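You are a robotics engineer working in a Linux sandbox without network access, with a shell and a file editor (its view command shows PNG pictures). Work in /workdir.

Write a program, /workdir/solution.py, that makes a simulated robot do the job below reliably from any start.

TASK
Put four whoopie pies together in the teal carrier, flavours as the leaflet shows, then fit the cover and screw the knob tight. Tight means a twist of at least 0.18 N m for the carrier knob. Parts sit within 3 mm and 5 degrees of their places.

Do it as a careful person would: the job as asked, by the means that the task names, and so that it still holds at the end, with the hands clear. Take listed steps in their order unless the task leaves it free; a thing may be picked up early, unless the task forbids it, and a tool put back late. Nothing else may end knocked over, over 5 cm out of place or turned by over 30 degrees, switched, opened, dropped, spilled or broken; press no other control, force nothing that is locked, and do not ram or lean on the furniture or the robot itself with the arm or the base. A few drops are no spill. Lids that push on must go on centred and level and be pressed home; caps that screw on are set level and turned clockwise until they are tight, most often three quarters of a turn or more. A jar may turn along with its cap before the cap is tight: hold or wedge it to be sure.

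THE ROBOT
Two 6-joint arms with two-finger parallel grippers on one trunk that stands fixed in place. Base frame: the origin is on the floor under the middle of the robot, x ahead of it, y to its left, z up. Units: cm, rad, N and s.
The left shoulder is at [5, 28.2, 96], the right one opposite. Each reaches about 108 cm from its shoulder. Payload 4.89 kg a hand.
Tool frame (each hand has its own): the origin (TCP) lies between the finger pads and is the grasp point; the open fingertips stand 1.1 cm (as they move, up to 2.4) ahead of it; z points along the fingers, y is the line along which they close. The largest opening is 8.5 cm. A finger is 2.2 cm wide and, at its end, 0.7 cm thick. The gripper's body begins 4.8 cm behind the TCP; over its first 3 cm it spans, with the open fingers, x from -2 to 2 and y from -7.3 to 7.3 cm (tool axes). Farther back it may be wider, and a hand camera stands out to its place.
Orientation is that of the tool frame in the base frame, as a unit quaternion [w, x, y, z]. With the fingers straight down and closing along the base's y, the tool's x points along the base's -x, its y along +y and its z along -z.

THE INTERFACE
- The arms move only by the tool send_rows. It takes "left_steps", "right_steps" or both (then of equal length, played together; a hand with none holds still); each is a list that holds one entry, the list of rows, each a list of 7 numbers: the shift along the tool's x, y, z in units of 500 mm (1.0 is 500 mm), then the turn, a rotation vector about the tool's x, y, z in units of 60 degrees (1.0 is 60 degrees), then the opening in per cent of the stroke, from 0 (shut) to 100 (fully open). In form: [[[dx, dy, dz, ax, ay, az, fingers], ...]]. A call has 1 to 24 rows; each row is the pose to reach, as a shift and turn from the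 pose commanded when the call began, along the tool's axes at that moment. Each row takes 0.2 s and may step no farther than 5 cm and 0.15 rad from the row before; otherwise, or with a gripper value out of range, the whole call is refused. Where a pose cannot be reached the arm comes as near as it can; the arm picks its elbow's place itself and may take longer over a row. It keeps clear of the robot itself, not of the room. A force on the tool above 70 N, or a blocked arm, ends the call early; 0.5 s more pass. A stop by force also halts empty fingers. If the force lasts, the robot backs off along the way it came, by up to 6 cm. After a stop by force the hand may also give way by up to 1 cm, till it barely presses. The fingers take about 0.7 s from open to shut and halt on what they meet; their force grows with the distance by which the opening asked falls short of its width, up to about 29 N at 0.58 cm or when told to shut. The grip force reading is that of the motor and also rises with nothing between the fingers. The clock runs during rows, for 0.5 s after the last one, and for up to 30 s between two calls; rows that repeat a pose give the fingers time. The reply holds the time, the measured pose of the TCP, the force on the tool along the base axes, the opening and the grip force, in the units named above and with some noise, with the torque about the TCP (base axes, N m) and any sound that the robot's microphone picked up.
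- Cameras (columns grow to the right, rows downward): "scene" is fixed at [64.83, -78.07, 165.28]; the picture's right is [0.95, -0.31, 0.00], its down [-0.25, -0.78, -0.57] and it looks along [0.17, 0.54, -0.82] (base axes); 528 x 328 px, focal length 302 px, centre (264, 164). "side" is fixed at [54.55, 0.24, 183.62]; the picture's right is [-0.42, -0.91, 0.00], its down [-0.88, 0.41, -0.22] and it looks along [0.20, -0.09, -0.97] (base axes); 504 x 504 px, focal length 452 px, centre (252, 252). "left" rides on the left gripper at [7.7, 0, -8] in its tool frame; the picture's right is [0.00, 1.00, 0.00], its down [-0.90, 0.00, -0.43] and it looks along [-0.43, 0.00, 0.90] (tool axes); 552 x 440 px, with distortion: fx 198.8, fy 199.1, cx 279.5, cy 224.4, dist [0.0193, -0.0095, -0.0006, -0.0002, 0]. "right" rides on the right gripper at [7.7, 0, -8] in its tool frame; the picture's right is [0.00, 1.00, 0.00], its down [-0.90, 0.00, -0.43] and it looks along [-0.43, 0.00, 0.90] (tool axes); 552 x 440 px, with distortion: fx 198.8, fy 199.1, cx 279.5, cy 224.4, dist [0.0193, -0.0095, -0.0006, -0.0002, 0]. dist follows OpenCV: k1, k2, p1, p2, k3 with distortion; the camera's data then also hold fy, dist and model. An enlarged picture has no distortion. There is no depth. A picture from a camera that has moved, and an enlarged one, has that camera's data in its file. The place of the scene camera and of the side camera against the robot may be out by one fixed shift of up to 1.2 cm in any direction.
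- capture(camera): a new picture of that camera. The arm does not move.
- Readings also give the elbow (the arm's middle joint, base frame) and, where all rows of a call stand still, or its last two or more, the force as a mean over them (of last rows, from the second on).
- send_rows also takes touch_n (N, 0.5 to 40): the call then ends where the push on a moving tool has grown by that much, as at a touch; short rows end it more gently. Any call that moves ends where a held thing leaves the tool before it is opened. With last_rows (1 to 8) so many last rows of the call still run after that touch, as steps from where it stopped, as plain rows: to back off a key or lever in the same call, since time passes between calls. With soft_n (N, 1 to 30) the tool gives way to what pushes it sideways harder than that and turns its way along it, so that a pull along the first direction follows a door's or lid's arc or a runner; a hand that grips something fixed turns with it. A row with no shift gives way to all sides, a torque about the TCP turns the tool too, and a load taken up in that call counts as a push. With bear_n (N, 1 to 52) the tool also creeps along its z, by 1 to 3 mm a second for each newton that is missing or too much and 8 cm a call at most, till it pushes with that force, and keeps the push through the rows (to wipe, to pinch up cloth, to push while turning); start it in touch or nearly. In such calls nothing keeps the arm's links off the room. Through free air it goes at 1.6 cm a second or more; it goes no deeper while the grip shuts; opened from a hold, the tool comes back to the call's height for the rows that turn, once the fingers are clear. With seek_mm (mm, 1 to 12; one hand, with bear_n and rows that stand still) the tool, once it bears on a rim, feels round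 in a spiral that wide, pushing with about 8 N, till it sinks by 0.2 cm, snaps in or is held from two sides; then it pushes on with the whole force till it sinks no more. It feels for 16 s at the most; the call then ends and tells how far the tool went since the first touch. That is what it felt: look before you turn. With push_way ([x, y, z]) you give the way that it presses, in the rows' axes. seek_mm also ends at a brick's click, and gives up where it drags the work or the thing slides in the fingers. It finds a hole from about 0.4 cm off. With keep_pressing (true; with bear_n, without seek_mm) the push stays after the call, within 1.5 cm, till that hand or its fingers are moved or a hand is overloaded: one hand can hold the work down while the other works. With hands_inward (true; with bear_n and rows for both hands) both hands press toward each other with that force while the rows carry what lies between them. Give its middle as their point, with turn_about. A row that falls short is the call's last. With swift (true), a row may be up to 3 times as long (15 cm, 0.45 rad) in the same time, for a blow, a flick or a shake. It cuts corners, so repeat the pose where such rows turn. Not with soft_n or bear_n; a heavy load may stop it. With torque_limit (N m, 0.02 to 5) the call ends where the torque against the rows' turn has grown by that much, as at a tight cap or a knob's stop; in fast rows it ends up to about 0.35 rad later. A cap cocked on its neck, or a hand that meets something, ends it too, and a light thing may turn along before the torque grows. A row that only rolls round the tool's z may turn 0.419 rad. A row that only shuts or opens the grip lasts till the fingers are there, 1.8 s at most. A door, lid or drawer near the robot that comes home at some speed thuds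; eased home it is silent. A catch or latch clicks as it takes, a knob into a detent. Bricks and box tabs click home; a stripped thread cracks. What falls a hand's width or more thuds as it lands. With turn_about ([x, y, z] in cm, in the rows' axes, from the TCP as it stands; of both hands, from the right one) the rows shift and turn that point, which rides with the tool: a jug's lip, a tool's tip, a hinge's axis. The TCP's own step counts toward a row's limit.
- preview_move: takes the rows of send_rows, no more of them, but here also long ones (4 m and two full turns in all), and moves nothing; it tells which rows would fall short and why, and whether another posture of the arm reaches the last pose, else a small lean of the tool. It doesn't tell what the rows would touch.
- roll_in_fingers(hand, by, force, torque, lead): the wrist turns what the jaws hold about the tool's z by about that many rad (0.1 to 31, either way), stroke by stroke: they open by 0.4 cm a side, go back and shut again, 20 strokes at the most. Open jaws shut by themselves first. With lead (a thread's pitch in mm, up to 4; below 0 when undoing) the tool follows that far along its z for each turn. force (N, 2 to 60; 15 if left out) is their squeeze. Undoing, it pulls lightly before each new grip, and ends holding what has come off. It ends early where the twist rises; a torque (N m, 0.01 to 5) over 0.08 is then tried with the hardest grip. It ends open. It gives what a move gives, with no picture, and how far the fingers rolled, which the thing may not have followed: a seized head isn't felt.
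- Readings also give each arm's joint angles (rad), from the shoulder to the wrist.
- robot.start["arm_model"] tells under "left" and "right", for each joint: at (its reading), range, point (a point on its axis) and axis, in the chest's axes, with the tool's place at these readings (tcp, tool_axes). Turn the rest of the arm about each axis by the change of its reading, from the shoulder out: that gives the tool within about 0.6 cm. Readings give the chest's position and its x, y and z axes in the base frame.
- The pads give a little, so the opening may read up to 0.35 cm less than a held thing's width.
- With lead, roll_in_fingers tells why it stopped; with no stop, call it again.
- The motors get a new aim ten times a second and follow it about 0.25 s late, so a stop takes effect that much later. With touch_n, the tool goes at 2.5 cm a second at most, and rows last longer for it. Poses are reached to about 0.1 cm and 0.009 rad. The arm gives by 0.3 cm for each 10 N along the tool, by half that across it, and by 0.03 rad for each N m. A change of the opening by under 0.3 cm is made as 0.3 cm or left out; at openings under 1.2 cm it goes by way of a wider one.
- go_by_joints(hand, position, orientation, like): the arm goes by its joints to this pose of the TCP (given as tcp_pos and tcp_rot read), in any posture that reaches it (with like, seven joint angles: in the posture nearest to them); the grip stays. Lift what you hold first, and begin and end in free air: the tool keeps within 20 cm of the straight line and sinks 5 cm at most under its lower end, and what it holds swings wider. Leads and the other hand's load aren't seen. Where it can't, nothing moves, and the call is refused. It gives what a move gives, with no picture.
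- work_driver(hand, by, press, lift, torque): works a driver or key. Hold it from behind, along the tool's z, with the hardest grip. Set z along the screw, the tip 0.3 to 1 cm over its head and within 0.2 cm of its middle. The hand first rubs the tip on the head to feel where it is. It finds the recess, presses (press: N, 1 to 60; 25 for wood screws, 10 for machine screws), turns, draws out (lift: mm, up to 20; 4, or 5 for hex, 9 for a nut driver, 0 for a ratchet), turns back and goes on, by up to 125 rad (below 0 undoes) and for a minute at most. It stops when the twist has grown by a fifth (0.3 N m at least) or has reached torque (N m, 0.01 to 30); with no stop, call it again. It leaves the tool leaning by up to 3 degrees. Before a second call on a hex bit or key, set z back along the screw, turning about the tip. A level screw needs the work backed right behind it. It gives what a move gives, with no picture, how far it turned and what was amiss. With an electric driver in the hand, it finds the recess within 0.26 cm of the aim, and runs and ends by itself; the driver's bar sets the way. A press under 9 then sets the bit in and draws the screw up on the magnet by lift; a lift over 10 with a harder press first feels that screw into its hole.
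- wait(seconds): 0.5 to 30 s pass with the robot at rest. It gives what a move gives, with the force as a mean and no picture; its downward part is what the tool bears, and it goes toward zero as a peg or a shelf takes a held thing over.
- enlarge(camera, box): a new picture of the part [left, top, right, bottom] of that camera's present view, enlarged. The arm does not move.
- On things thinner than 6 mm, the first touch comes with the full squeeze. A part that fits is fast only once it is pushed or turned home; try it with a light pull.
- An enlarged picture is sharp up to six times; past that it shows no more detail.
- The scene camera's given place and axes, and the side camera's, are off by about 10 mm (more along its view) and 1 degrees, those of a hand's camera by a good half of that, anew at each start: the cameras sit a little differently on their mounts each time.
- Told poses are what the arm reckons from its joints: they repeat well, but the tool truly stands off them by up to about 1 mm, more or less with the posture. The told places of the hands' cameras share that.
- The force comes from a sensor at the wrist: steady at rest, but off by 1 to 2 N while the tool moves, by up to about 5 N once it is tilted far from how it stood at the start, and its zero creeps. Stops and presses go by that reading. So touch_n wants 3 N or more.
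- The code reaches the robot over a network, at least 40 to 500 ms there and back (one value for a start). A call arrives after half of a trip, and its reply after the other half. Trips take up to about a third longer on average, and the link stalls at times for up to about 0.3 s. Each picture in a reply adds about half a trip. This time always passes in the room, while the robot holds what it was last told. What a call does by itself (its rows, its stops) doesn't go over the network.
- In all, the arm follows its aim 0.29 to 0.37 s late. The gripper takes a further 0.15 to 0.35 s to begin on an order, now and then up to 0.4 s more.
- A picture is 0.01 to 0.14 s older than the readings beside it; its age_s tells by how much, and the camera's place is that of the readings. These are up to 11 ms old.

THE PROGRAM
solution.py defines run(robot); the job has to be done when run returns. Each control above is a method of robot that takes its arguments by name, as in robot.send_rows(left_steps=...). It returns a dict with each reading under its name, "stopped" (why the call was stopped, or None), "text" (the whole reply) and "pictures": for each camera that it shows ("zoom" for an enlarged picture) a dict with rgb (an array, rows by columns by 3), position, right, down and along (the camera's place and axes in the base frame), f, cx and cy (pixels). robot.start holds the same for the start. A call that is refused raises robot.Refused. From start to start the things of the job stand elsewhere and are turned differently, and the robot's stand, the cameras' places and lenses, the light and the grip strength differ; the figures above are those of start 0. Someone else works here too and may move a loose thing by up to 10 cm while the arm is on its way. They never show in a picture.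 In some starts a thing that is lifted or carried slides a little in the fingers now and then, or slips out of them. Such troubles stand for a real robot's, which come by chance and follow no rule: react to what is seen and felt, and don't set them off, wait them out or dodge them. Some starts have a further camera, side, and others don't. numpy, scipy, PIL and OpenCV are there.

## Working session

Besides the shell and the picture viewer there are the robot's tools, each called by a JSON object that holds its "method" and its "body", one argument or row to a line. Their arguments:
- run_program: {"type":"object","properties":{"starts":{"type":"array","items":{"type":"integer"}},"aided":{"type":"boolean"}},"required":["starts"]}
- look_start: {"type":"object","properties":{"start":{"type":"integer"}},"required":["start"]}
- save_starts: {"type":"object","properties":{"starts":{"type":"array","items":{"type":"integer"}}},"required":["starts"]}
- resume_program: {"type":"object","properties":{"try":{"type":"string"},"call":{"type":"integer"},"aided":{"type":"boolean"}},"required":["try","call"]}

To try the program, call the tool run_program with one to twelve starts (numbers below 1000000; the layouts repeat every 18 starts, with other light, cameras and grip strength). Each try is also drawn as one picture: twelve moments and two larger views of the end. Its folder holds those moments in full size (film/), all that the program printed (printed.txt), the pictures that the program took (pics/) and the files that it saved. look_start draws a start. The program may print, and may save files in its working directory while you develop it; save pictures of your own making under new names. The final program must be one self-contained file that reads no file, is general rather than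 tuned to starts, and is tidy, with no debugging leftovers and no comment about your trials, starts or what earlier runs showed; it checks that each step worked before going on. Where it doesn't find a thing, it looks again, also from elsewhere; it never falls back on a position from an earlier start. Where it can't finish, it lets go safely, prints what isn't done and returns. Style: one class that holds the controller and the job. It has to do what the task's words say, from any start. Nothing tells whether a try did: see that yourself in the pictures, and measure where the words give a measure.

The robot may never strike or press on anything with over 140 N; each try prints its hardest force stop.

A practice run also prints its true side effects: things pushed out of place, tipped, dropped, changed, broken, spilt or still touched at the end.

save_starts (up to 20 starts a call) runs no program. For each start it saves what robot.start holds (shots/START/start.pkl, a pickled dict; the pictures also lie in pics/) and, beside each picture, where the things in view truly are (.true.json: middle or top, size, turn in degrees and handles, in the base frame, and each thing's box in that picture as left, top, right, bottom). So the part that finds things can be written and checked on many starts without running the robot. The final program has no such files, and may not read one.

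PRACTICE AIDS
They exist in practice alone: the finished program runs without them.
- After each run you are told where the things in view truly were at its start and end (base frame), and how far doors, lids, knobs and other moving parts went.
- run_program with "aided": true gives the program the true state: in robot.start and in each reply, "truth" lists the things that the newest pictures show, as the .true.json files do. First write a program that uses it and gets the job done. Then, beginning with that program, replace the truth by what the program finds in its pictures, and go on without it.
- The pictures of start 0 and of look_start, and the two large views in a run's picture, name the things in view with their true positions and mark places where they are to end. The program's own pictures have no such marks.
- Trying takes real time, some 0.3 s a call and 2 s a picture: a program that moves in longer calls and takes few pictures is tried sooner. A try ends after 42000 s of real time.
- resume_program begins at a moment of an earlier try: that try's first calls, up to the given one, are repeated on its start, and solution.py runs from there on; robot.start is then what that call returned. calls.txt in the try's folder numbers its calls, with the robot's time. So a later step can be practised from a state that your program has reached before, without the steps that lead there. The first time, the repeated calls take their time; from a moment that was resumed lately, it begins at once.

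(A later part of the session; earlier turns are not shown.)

```bash
cd /workdir; sed -n 701,1100p sol.py
```

```text
    def obstacles(self, skip):
        """Rows of x, y, radius and top height for all that a hand has to keep off."""
        rows = [(*self.carrier[:2], POST_RADIUS, STUD_TOP)]
        if apart(skip, self.carrier) > KINDS['carrier'].radius:
            rows.append((*self.carrier[:2], KINDS['carrier'].radius, WELL_RIM))
        if self.covered:
            rows.append((*self.carrier[:2], COVER_RADIUS, PLATE + COVER_WALL))
        rows += [(*self.well(index)[:2], 2.8, self.next_seat(index)[2])
                 for index, stack in enumerate(self.stacks)
                 if stack and apart(skip, self.well(index)) > 1.0]
        for part in self.loose:
            if apart(part.pos, skip) < 1.0:
                rows += part.snags
                continue
            rows.append((*part.pos[:2], KINDS[part.kind].radius, part.pos[2] + KINDS[part.kind].height))
            if part.kind == 'cover':
                rows.append((*part.pos[:2], COVER_RADIUS, part.pos[2] + COVER_WALL))
        return np.array(rows)

    @staticmethod
    def grip_point(kind, pos, rot):
        """The TCP's place for holding a part that stands at pos."""
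        shape = KINDS[kind]
        corner = max(0.0, 1.1 * abs(rot[2, 0]) - 0.1)
        pads = pos + (shape.tips + corner + 0.5) * UP
        return pads - (fingertip(shape.shut + 0.15) - 0.5) * rot[:, 2]

    @staticmethod
    def hover_height(kind):
        """The height from which the hand looks at a part, as the height of a part in its grip."""
        return CLEAR + (1.5 if kind == 'knob' else 0.0)

    def stance(self, hand, kind, pos, lean, rim=()):
        """The orientation at this lean that leaves the hand most room at pos. None if there is none."""
        points = np.vstack([hand_points(KINDS[kind].wide), hand_points(KINDS[kind].shut)])
        rows = self.obstacles(pos)
        best, least = None, np.inf
        for yaw in range(-90, 91, 5):
            rot = facing(yaw, lean)
            tcp = self.grip_point(kind, pos, rot)
            if not all(self.reaches(hand, tcp + up * UP, rot) for up in (0, self.hover_height(kind) - pos[2])):
                continue
            hull = tcp + points @ rot.T
            room = np.maximum(np.linalg.norm(hull[:, None, :2] - rows[:, :2], axis=-1) - rows[:, 2],
                              hull[:, 2:] - rows[:, 3]).min()
            tips = hull[hull[:, 2] < TRAY_RIM + 0.2]
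            cost = 10 * max(0.0, 1.3 - room) + abs(yaw) / 90
            if len(tips) and len(rim):
                cost += 3 * (apart(rim[:, None], tips).min(0) < 0.4).mean()
            if room > -0.1 and cost < least:
                best, least = rot, cost
        return best

    def lean_for(self, hand, kind, *places):
        """The least lean with which a hand can hold a part at all of these places."""
        return next((lean for lean in range(0, 25, 4)
                     if all(self.stance(hand, kind, pos, lean) is not None for pos in places)), None)

    def load_pos(self):
        tcp, rot = self.pose(self.held.hand)
        return tcp + rot @ self.held.offset

    def sight_part(self, hand, part, half):
        """Look at a part from where the hand is. Returns the view if the part is still there."""
        before, kind = part.pos, part.kind
        view = self.look(hand, part.pos + KINDS[kind].waist * UP, half)
        seen = [self.remember(fit, apart(fit.pos, before) < 1.8)
                for fit in self.scan(view, LAYERS + ('knob', 'cover'))]
        if not any(other is part for other in seen):
            self.forget(part)
            return None
        return view if part.kind == kind and apart(part.pos, before) < 1.0 else None

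    def pick(self, hand, part, lean):
        """Take a part and lift it a little. False if it was not where expected or was not got."""
        shape = KINDS[part.kind]
        rot = self.stance(hand, part.kind, part.pos, lean)
        self.gap[hand] = shape.wide
        above = at_height(part.pos, self.hover_height(part.kind) - (5.0 if part.kind == 'cover' else 0.0))
        if not self.travel(hand, self.grip_point(part.kind, above, rot), rot):
            return False
        view = self.sight_part(hand, part, 13.0)
        if view is None:
            return False
        self.blank_part(view, part.kind, part.pos)
        grid, seen, paper = self.paper_map(view, part.pos, 5.0)
        rot = self.stance(hand, part.kind, part.pos, lean, grid[seen & ~paper])
        if rot is None:
            return False
        standoff = (shape.height - shape.tips + 1.2) * UP
        tcp = self.grip_point(part.kind, part.pos, rot)
        if not (self.move(hand, at_height(tcp, self.pose(hand)[0][2]), rot)
                and self.lower(hand, tcp + standoff) and self.sight_part(hand, part, 5.0)):
            return False
        tcp = self.grip_point(part.kind, part.pos, rot)
        self.move(hand, tcp + standoff, rot)
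        if not self.lower(hand, tcp, step=0.25):
            touched = self.pose(hand)[0]
            if touched[2] > tcp[2] + 0.3:
                part.snags += [(*(touched + side * (shape.wide / 2 + 0.4) * rot[:, 1])[:2], 0.1,
                                touched[2] - fingertip(shape.wide)) for side in (1, -1)]
                return False
            self.move(hand, touched + 0.6 * UP)
        self.set_gap(hand, shape.shut)
        if not self.gripping(hand):
            self.set_gap(hand, shape.wide)
            return False
        tcp, rot = self.pose(hand)
        self.forget(part)
        self.held = Record(hand=hand, kind=part.kind, colour=part.colour, lean=lean, source=part.pos,
                           offset=rot.T @ (part.pos - tcp) * (1, 0, 1))
        return True

    def sight_load(self, view):
        """Measure where the held part sits in the fingers, and blank it in the view."""
        held = self.held
        guess = self.load_pos()
        fit = self.trace(view, held.kind, guess, fixed=True)
        slid = self.trace(view, held.kind, guess, spans=(1.0, 0.5, 0.25))
        if slid and abs(slid.pos[2] - guess[2]) > 0.3 and slid.quality > (fit.quality + 0.1 if fit else 0.7):
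            fit = slid
        if fit and fit.colour == held.colour:
            tcp, rot = self.pose(held.hand)
            held.offset = rot.T @ (fit.pos - tcp)
        self.blank_part(view, held.kind, self.load_pos())

    def carry_over(self, pos, height):
        """Bring the held part over a place, with its underside at that height."""
        held = self.held
        rot = self.stance(held.hand, held.kind, pos, held.lean)
        if rot is None:
            return False
        tcp = at_height(pos, height) - rot @ held.offset
        return self.rise(held.hand, tcp[2]) and self.move(held.hand, tcp, rot)

    def shift_load(self, pos, **guard):
        """Move the held part to a place without turning it."""
        hand = self.held.hand
        tcp = self.pose(hand)[0] + pos - self.load_pos()
        return self.lower(hand, tcp, **guard) if guard else self.move(hand, tcp)

    def release(self):
        """Let go of the held part where it is, and draw the hand up."""
        held, pos = self.held, self.load_pos()
        self.held = None
        self.set_gap(held.hand, KINDS[held.kind].wide)
        self.rise(held.hand, max(CLEAR + 2.6, pos[2] + KINDS[held.kind].height + 6.0))
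        return Record(kind=held.kind, colour=held.colour, pos=pos, sure=True, snags=[])

    def put_down(self, pos):
        """Set the held part down on a free spot, where it counts as loose again."""
        start = self.load_pos()
        path = np.linspace(start, pos, 12)
        reach = COVER_RADIUS + 4.0 if self.held.kind == 'cover' else 12.0
        tops = [row[3] for row in self.obstacles(pos) if apart(path, [*row[:2], 0]).min() < row[2] + reach]
        if (self.carry_over(pos, max(tops + [start[2] - 1.0, pos[2] + 2.0]) + 1.0)
                and self.shift_load(pos + 0.8 * UP, step=0.5)):
            self.shift_load(pos + 0.03 * UP, step=0.15)
        if self.held and np.linalg.norm(self.load_pos() - pos) < 1.0:
            self.loose.append(self.release())

    def find_relay_spot(self, part):
        """A bare spot on the tray that both hands reach."""
        middle = self.relay_spot
        if middle is None:
            middle = np.mean([other.pos for other in self.loose if other.colour in CAKES] + [part.pos], 0)
            middle = middle + 8.0 * heading(-135.0)
        self.go_near('left', at_height(middle, 22.0), facing(0))
        view = self.look('left', at_height(middle, TRAY), 20.0)
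        grid, _, paper = self.paper_map(view, middle, 20.0)
        room = cv2.distanceTransform(np.uint8(paper), cv2.DIST_L2, 5) / 4
        cost = apart(grid, self.shoulder('right')) - 6.0 * np.minimum(room, 4.8)
        for spot in grid[room > 3.3][np.argsort(cost[room > 3.3])][::15]:
            if all(apart(spot, other.pos) > 6.5 for other in self.loose) and all(
                    self.lean_for(hand, part.kind, spot) is not None for hand in SIDES):
                return spot
        return None

    def relay(self, part):
        """Have the left hand bring a part within the right hand's reach."""
        self.relay_spot = spot = self.find_relay_spot(part)
        lean = None if spot is None else self.lean_for('left', part.kind, part.pos, spot)
        if lean is None:
            return False
        if self.pick('left', part, lean):
            self.put_down(spot)
        return True

    def choose(self, kind, colour):
        """The loose part to use next; the table is searched again if none is known."""
        for attempt in range(4):
            parts = [part for part in self.loose if part.colour == colour and (
                part.kind == kind or colour in CAKES and not part.sure)]
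            if parts:
                part = min(parts, key=lambda part: (not self.on_carrier(part.pos), part.kind != kind,
                                                    apart(part.pos, self.shoulder('right'))))
                part.kind = kind
                return part
            if attempt < 3:
                self.survey(attempt)
        raise RuntimeError(f'no {colour} {kind} can be found')

    def recover(self):
        """After a step that went wrong: empty hands, held high, and a new look if a part fell."""
        if self.held:
            self.put_down(self.held.source)
        if self.held:
            raise RuntimeError(f'the {self.held.kind} cannot be put back')
        for hand in SIDES:
            self.rise(hand)
        if self.dropped:
            self.dropped = False
            self.survey(0)

    def fetch(self, kind, colour, goal):
        """End with a part of this kind in the right hand, held so that it can be set on goal()."""
        for _ in range(10):
            part = self.choose(kind, colour)
            needed = self.lean_for('right', kind, goal())
            if needed is None:
                raise RuntimeError(f'the place of the {kind} is out of reach')
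            lean = self.lean_for('right', kind, part.pos, goal())
            far = (lean is None or lean > max(needed, 8)) and not self.on_carrier(part.pos)
            if not (far and self.relay(part)):
                if lean is None:
                    self.forget(part)
                elif self.pick('right', part, lean):
                    return
            self.recover()
        raise RuntimeError(f'the {colour} {kind} cannot be picked up')

    def line_up(self, goal, standoff):
        """Bring the held part over goal(), standoff cm above it, steering by the hand's camera."""
        for _ in range(4):
            kind = self.held.kind
            if not self.carry_over(goal(), self.hover_height(kind)):
                return False
            for height in (goal()[2] + standoff, None):
                view = self.look('right', self.carrier, 12.0)
                self.sight_load(view)
                if self.track_carrier(view) is None:
                    if not self.carry_over(goal(), self.hover_height(kind)):
                        return False
                    self.refind_carrier()
                    break
                if not self.shift_load(at_height(goal(), self.load_pos()[2])):
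                    break
                if height is None:
                    return True
                if not self.shift_load(at_height(goal(), height), step=0.5):
                    break
            if not self.held:
                return False
        return False

    # --------------------------------------------------------------- the job

    def add_layer(self, index):
        """Put the next layer on one pie, and count it only if it is seen to sit right."""
        stack = self.stacks[index]
        kind = LAYERS[len(stack)]
        colour = PIES[index][2 if kind == 'filling' else 1]

        def goal():
            return self.next_seat(index)

        self.fetch(kind, colour, goal)
        if self.line_up(goal, 1.0):
            self.shift_load(goal() + 0.03 * UP, step=0.15)
        if not self.held or np.linalg.norm(self.load_pos() - goal()) > 0.8:
            self.recover()
            self.inspect()
            return
        level = goal()[2]
        part = self.release()
        view = self.look('right', self.carrier + DECK * UP, 12.0)
        rim = self.track_carrier(view)
        offset = self.measure_layer(view, rim, index, kind, colour, level) if rim else None
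        if offset is not None and all(np.linalg.norm(offset - other) < PLACE_TOLERANCE
                                      for other in [0.0] + [below.offset for below in stack[-1:]]):
            stack.append(Record(kind=kind, colour=colour, level=level, offset=offset))
            return
        self.loose.append(part)
        if rim is None:
            self.refind_carrier()

    def build_pies(self):
        """All bottoms, then all fillings, then all tops, with a check of each finished layer."""
        for _ in range(30):
            index = min(range(len(PIES)), key=lambda index: len(self.stacks[index]))
            if len(self.stacks[index]) < len(LAYERS):
                self.add_layer(index)
            layers = {len(stack) for stack in self.stacks}
            if len(layers) == 1 and self.inspect() and layers == {len(LAYERS)}:
                return
        raise RuntimeError('the layers do not stay in their places')

    def fit_cover(self):
        def goal():
            return self.carrier + PLATE * UP

        for _ in range(4):
            self.fetch('cover', 'teal', goal)
            if self.line_up(goal, STUD_TOP - COVER_WALL):
                self.shift_load(goal() - 0.3 * UP, step=0.25, force=6.0)
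            if not self.held or abs(self.load_pos()[2] - PLATE) > 0.4:
                self.recover()
                continue
            part = self.release()
            view = self.view_carrier()
            rim = self.track_carrier(view)
            hub = self.trace(view, 'cover', goal())
            if rim and hub and np.linalg.norm(hub.pos - rim.pos - PLATE * UP) < 0.5:
                self.covered = True
                return
            self.loose.append(part)
        raise RuntimeError('the cover does not go home')

    def fit_knob(self):
        def goal():
            return self.carrier + KNOB_LOOSE * UP

        for _ in range(4):
            self.fetch('knob', 'white', goal)
            if self.line_up(goal, 1.2):
                self.shift_load(goal() - 0.3 * UP, step=0.15, force=4.0)
            if self.held and np.linalg.norm(self.load_pos() - goal()) < 0.8:
                self.send('right', [np.zeros(6)] * 5, bear_n=6.0)
                if self.load_pos()[2] > KNOB_LOOSE + 0.25:
                    self.send('right', [np.zeros(6)] * 5, bear_n=8.0, seek_mm=4)
                if self.load_pos()[2] < KNOB_LOOSE + 0.25:
                    return self.tighten()
            self.recover()
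        raise RuntimeError('the knob does not find its stud')

    def tighten(self):
        """Run the knob down its thread until it resists with the twist wanted."""
        start = self.pose('right')[0][2]
        self.held = None
        for _ in range(4):
            self.state.update(self.robot.roll_in_fingers(
                hand='right', by=31.0, force=25.0, torque=TWIST, lead=THREAD_PITCH_MM))
            if 'twist' in (self.state['stopped'] or ''):
                self.tight = start - self.pose('right')[0][2] > 0.3
                break
        self.set_gap('right', KINDS['knob'].wide)
        self.rise('right', 20.0)
        if not self.tight:
            raise RuntimeError('the knob does not run down tight')

    def run(self):
        try:
            self.get_bearings()
            self.build_pies()
            self.fit_cover()
            self.fit_knob()
            print('Done: four pies are in the carrier, the cover is on and the knob is tight.')
        except (RuntimeError, self.robot.Refused) as trouble:
            missing = sum(len(LAYERS) - len(stack) for stack in self.stacks)
            print(f'Stopped: {trouble}. Not done: {missing} of the 12 pie layers'
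                  + ('' if self.covered else ', the cover') + ', the knob.')
            if self.held:
                self.put_down(self.held.source)
        for hand in SIDES:
            self.park(hand)


def run(robot):
    WhoopiePieJob(robot).run()
```

```bash
cd /workdir; cat dev.py; echo ------; cat rp.py; echo ------; echo -----; cat old12.py; cat old11.py
```

```text
# ======== development harness (not part of the final program) ========
import pickle as _pk, time as _time, traceback as _tb, functools as _ft
_LOG = open('log.txt', 'w')
def _r(v):
    if isinstance(v, np.ndarray): return str(np.round(v, 2).tolist()) if v.size < 8 else ('yaw%.0f lean%.0f' % (np.degrees(np.arctan2(-v[0, 1], v[1, 1])), np.degrees(np.arcsin(-v[2, 0]))) if v.shape == (3, 3) else '..')
    if isinstance(v, (float, np.floating)): return '%.2f' % v
    if isinstance(v, Record):
        if hasattr(v, 'tone'): return 'view%d' % v.n
        return '<' + ' '.join(_r(x) if k in ('kind', 'colour', 'pos') else k[0] + '=' + _r(x) for k, x in vars(v).items() if k in ('kind', 'colour', 'pos', 'quality', 'share', 'sure', 'offset', 'lean')) + '>'
    if isinstance(v, (list, tuple)): return '[' + ', '.join(_r(x) for x in v[:14]) + ']'
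    return '' if callable(v) else str(v)
def _log(*a): print(*[_r(x) for x in a], file=_LOG, flush=True)
class _Tape:
    def __init__(s, robot): s.r = robot; s.start = robot.start; s.Refused = robot.Refused; s.tape = [('start', {}, {**robot.start, 'pictures': {c: {**p, 'rgb': '000_%s.png' % c} for c, p in robot.start['pictures'].items()}})]; s.n = 0; s.pics = 0
    def __getattr__(s, name):
        def call(**kw):
            r = getattr(s.r, name)(**kw); s.n += 1; k = dict(r)
            if r.get('pictures'):
                s.pics += 1
                k['pictures'] = {c: {**p, 'rgb': '%03d_%s.png' % (s.n, c)} for c, p in r['pictures'].items()}
            k.pop('truth', None); s.tape.append((name, {a: (len(b[0]) if 'steps' in a else b) for a, b in kw.items()}, k))
            if r.get('stopped') or r.get('heard') or name == 'roll_in_fingers' or 'bear_n' in kw:
                h = 'left' if 'left_steps' in kw else 'right'
                _log('      ! call', s.n, 't', r.get('time_s'), (r.get('stopped') or '')[:90], r.get('heard') or '', r.get(h + '_tcp_pos'), 'gap', r.get(h + '_finger_gap'), r.get(h + '_grip_force'), 'F', r.get(h + '_ft_force'), 'T', r.get(h + '_torque'), r.get('fingers rolled', ''))
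            return r
        return call
_depth = [0]
def _wrap(name, before=False):
    f = getattr(WhoopiePieJob, name)
    def g(s, *a, **k):
        pad = ' ' * _depth[0]
        if before: _log(pad + name, *a, 't', s.state['time_s'])
        _depth[0] += 1
        try: r = f(s, *a, **k)
        finally: _depth[0] -= 1
        extra = []
        if name == 'sight_load' and s.held: extra = [s.held.offset, s.state['right_finger_gap'], s.state['right_grip_force']]
        if name == 'sight_carrier' and r: extra = ['d', r.pos - s.carrier]
        if name == 'pick' and s.held: extra = [s.held.offset, s.state[a[0] + '_finger_gap'], s.state[a[0] + '_grip_force'], s.pose(a[0])[1]]
        if name == 'adjust': extra = [s.mount[a[0]][:3], np.degrees(s.mount[a[0]][3:]), s.table[a[0]]]; a = ()
        if name == 'find_wells': extra = [s.carrier_yaw]; a = ()
        if name == 'measure_layer': a = (a[0], *a[2:5])
        if name in ('get_bearings', 'survey'): extra = ['\n   '.join(_r(p) for p in s.loose), s.paper, s.carrier]
        if name in ('pick', 'put_down'): a = ()
        if not before or r is not None or extra: _log(pad + name + ' ->', *(() if before else a), '=', r, *extra)
        return r
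    setattr(WhoopiePieJob, name, g)
for _n in ('get_bearings', 'survey', 'inspect', 'add_layer', 'fit_cover', 'fit_knob', 'pick', 'put_down', 'recover', 'refind_carrier', 'tighten', 'flip'):
    if hasattr(WhoopiePieJob, _n): _wrap(_n, True)
for _n in ('adjust', 'find_wells', 'sight_part', 'sight_load', 'sight_carrier', 'measure_layer', 'find_relay_spot', 'release'): _wrap(_n)
_move = WhoopiePieJob.move
def _move2(s, hand, pos, rot=None, *a, **k):
    n = s.robot.n; r = _move(s, hand, pos, rot, *a, **k)
    if not r or s.robot.n - n > 2: _log('      ~ move', hand, pos, rot, r, 'calls', s.robot.n - n, 'off', s.pose(hand)[0] - pos, s.pose(hand)[1], sys._getframe(1).f_code.co_name)
    return r
WhoopiePieJob.move = _move2
_look = WhoopiePieJob.look
def _look2(s, *a, **k):
    import copy
    snap = copy.deepcopy({k2: x for k2, x in vars(s).items() if k2 != 'robot'}); snap['state'] = {k2: x for k2, x in snap['state'].items() if k2 not in ('pictures', 'truth', 'text')}
    v = _look(s, *a, **k); v.n = s.robot.pics; _SNAPS[v.n] = (snap, a, s.robot.n, sys._getframe(1).f_code.co_name)
    if v.n > _MAXPICS: raise KeyboardInterrupt('too many pictures')
    return v
import sys
_SNAPS = {}; _MAXPICS = 190
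WhoopiePieJob.look = _look2
def _score(tape, job):
    T = {}
    for cam in ('scene', 'side'):
        try:
            for t in tape.r.capture(camera=cam).get('truth') or []: T[t['name'], tuple(t['centre'])] = t
        except Exception: pass
    T = list(T.values()); car = [t for t in T if t['name'] == 'pie carrier']
    if not car: return
    c = np.array(car[0]['centre']); yaw = (car[0]['yaw'] + 45) % 90 - 45
    _log('TRUTH carrier', c, yaw, 'mine', job.carrier, job.carrier_yaw)
    for t in sorted(T, key=lambda t: t['centre'][2]):
        if any(w in t['name'] for w in ('cap', 'filling', 'knob', 'cover')) and 'tray' not in t['name']:
            p = np.array(t['centre']); ws = [c + 6 * heading(yaw + b) for b, _, _ in PIES] + [c]; i = int(np.argmin([apart(p, w) for w in ws]))
            _log('TRUTH', t['name'][:14], 'well', i, (p - ws[i])[:2], 'foot', t['foot_top_z'][0], 'tilt', t['tilt'])
def run(robot):
    tape = _Tape(robot); t0 = _time.time(); job = WhoopiePieJob(tape)
    try: job.run()
    except BaseException: _log(_tb.format_exc()); print('CRASH', _tb.format_exc()[-300:])
    _log('END t', job.state['time_s'], 'calls', tape.n, 'pics', tape.pics, 'real', _time.time() - t0)
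    _pk.dump(_SNAPS, open('snaps.pkl', 'wb'))
    if not getattr(robot, 'replay', False):
        _pk.dump(tape.tape, open('tape.pkl', 'wb'))
        if robot.start.get('truth'): _score(tape, job)
------
"""replay helpers"""
import pickle, cv2, numpy as np, os, sys, copy, functools, importlib
sys.path.insert(0,'/workdir')
@functools.lru_cache(3)
def tape(run): return run,pickle.load(open(f'/workdir/runs/{run}/tape.pkl','rb'))
@functools.lru_cache(3)
def snaps(run): return pickle.load(open(f'/workdir/runs/{run}/snaps.pkl','rb'))
def unpack(run,r):
    r=dict(r)
    if r.get('pictures'): r['pictures']={c:{**p,'rgb':cv2.imread(f'/workdir/runs/{run}/pics/'+p['rgb'])[...,::-1].copy()} for c,p in r['pictures'].items()}
    return r
class Fake:
    replay=True
    class Refused(Exception): pass
    def __init__(s,T,i=0): s.run,s.T=T; s.i=i; s.start=unpack(s.run,s.T[0][2])
    def __getattr__(s,name):
        def call(**kw):
            s.i+=1; assert s.T[s.i][0]==name,(s.i,name,s.T[s.i][0]); return unpack(s.run,s.T[s.i][2])
        return call
def at(run,n):
    """job (current sol.py) and view number n of a run"""
    import sol
    snap,a,call,who=snaps(run)[n]
    job=sol.WhoopiePieJob(Fake(tape(run),call-1)); vars(job).update(copy.deepcopy(snap))
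    v=job.look(*a); v.n=n; v.who=who
    return job,v
def show(job,v,fits=(),extra=(),gain=True):
    import sol
    im=v.rgb[...,::-1]; im=np.clip((im/np.percentile(im,99))**.7*255,0,255).astype(np.uint8).copy()
    im[(v.free<.5)&(cv2.dilate(v.free,np.ones((3,3)))>.5)]=(255,0,255)
    for f in fits:
        if f is None: continue
        for prof in sol.KINDS[f.kind].outlines[:1] if not hasattr(f,'profile') else [f.profile]:
            e=job.edges(v,prof,f.pos,.2)
            if e is None: continue
            res=sol.apart(sol.unproject(v,e.pixels,f.pos[2]+e.rings[:,1]),f.pos)-e.rings[:,0]
            for p,r in zip(e.pixels,res): cv2.circle(im,tuple(np.round(p).astype(int)),1,(0,255,0) if abs(r)<.1 else (0,0,255),-1)
        p=sol.project(v,f.pos+[0,0,sol.KINDS[f.kind].waist]).astype(int)
        cv2.putText(im,'%s %.2f z%.1f'%(f.kind[:3],getattr(f,'quality',0),f.pos[2]),(p[0]-40,p[1]),0,.4,(0,255,255),1)
    for P in extra:
        for p in sol.project(v,np.atleast_2d(P)): cv2.circle(im,tuple(np.round(p).astype(int)),1,(255,255,0),-1)
    cv2.putText(im,str(v.n),(3,14),0,.5,(0,255,255),1)
    return im
def sheet(ims,cols=3,out='/workdir/v/a.png',sc=1):
    ims=[cv2.resize(i,None,fx=sc,fy=sc,interpolation=cv2.INTER_AREA) for i in ims] if sc!=1 else ims
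    H=max(i.shape[0] for i in ims); W=max(i.shape[1] for i in ims)
    o=np.zeros((H*((len(ims)+cols-1)//cols),W*cols,3),np.uint8)
    for j,i in enumerate(ims): o[j//cols*H:j//cols*H+i.shape[0],j%cols*W:j%cols*W+i.shape[1]]=i
    cv2.imwrite(out,o)
if __name__=='__main__':
    run=sys.argv[1]; src=open(f'/workdir/runs/{run}/solution.py').read().split('# ======== development')[0]+open('/workdir/dev.py').read()
    os.makedirs('/tmp/rp',exist_ok=True); os.chdir('/tmp/rp'); g={'__name__':'x'}; exec(src,g)
    if len(sys.argv)>2: g['_MAXPICS']=int(sys.argv[2])
    g['run'](Fake(tape(run))); os.system(f'cp snaps.pkl /workdir/runs/{run}/; cp log.txt /workdir/runs/{run}/log2.txt')
------
-----
from rp import *
import sol, json, glob
from sol import *
Z=sorted(glob.glob('/workdir/runs/012_start9/pics/*_zoom.png'),key=lambda f:int(os.path.basename(f).split('_')[0]))
class R:
    start=pickle.load(open('/workdir/shots/9/start.pkl','rb'))
    def enlarge(s,**k): return {'pictures':{'zoom':s.p}}
def old(n,hand,gap,middle,half):
    r=R(); job=sol.WhoopiePieJob(r); j=json.load(open(Z[n-1][:-3]+'json')); j={k:np.array(v) if isinstance(v,list) else v for k,v in j.items()}
    j['rgb']=cv2.imread(Z[n-1])[...,::-1].copy(); r.p=j; L=job.lens[hand]
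    rot=np.c_[j['right'],j['down'],j['along']]@L.axes.T; q=Rotation.from_matrix(rot).as_quat()
    job.state.update({hand+'_tcp_pos':j['position']-rot@L.pos,hand+'_tcp_rot':[q[3],*q[:3]],hand+'_finger_gap':gap})
    job.table={'right':74.06,'left':74.04}; job.mount={'right':np.r_[.46,-.31,.23,np.radians([.19,.19,-.43])],'left':np.r_[.23,-.31,-.3,np.radians([-.75,-.06,-.02])]}
    job.calibrated={'left','right'}; job.carrier=np.array([78.4,-12,0]); job.carrier_yaw=-16.3; job.paper={'right':.095,'left':.107}
    v=job.look(hand,np.array(middle,float),half); v.n=n; return job,v
if __name__=='__main__':
    ims=[]
    for n,h,g,m,half in ((19,'right',6.4,(73,8.6,1.8),13),(20,'left',8.5,(75,12,.4),20),(25,'right',8.5,(76,-44,1.5),38),(28,'left',8.5,(76,8,1.5),38),(67,'right',6.4,(78.4,-12,1.4),12),(68,'right',6.4,(81.3,-17.2,2.8),13)):
        job,v=old(n,h,g,m,half); F=job.scan(v); print(n,job.pose(h)[0].round(1),v.rgb.shape,round(v.f),[(f.kind,f.colour[:3],f.pos.round(2).tolist(),round(f.quality,2)) for f in F])
        ims.append(show(job,v,F))
    sheet(ims)
from rp import *
import sol, glob, collections
from sol import *
from truth import things
from vis import kind, foot
M=pickle.load(open('/workdir/mounts.pkl','rb'))
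class R:
    def enlarge(s,**k): return {'pictures':{'zoom':s.p}}
def old(st,f,half=14):
    r=R(); r.start=pickle.load(open(f'/workdir/shots/{st}/start.pkl','rb')); job=sol.WhoopiePieJob(r); d=pickle.load(open(f,'rb')); r.p=d['pic']
    hand='left' if '_left' in f else 'right'; job.state.update(d['last']); job.table={'right':74.,'left':74.}; job.mount={h:M[st,h] for h in SIDES}; job.calibrated=set(SIDES)
    v=job.look(hand,at_height(job.pose(hand)[0],1.5),half); v.n=int(os.path.basename(f)[:3]); return job,v
if __name__=='__main__':
  for st in (1,3,5,7,9,10,13,15):
    B=collections.defaultdict(list)
    for f in sorted(glob.glob(f'runs/011_start{st}/00*_left_*.pkl')):
        job,v=old(st,f)
        for t in things(st):
            if kind(t) in ('top','bottom','knob','carrier'):
                p=foot(t)-[0,0,74]; fit=job.trace(v,kind(t),p)
                if fit and fit.share>.8 and fit.quality>.8:
                    h=v.pos[2]-p[2]-KINDS[fit.kind].waist; dr=(fit.pos[2]-p[2])/h*KINDS[fit.kind].radius
                    B[t['name'][:3]+kind(t)[0]+('S' if 'survey' in f else '')].append(dr*v.f/np.linalg.norm(v.pos-p))
    print(st,' '.join('%s %+.2f'%(k,np.median(B[k])) for k in sorted(B)))
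```

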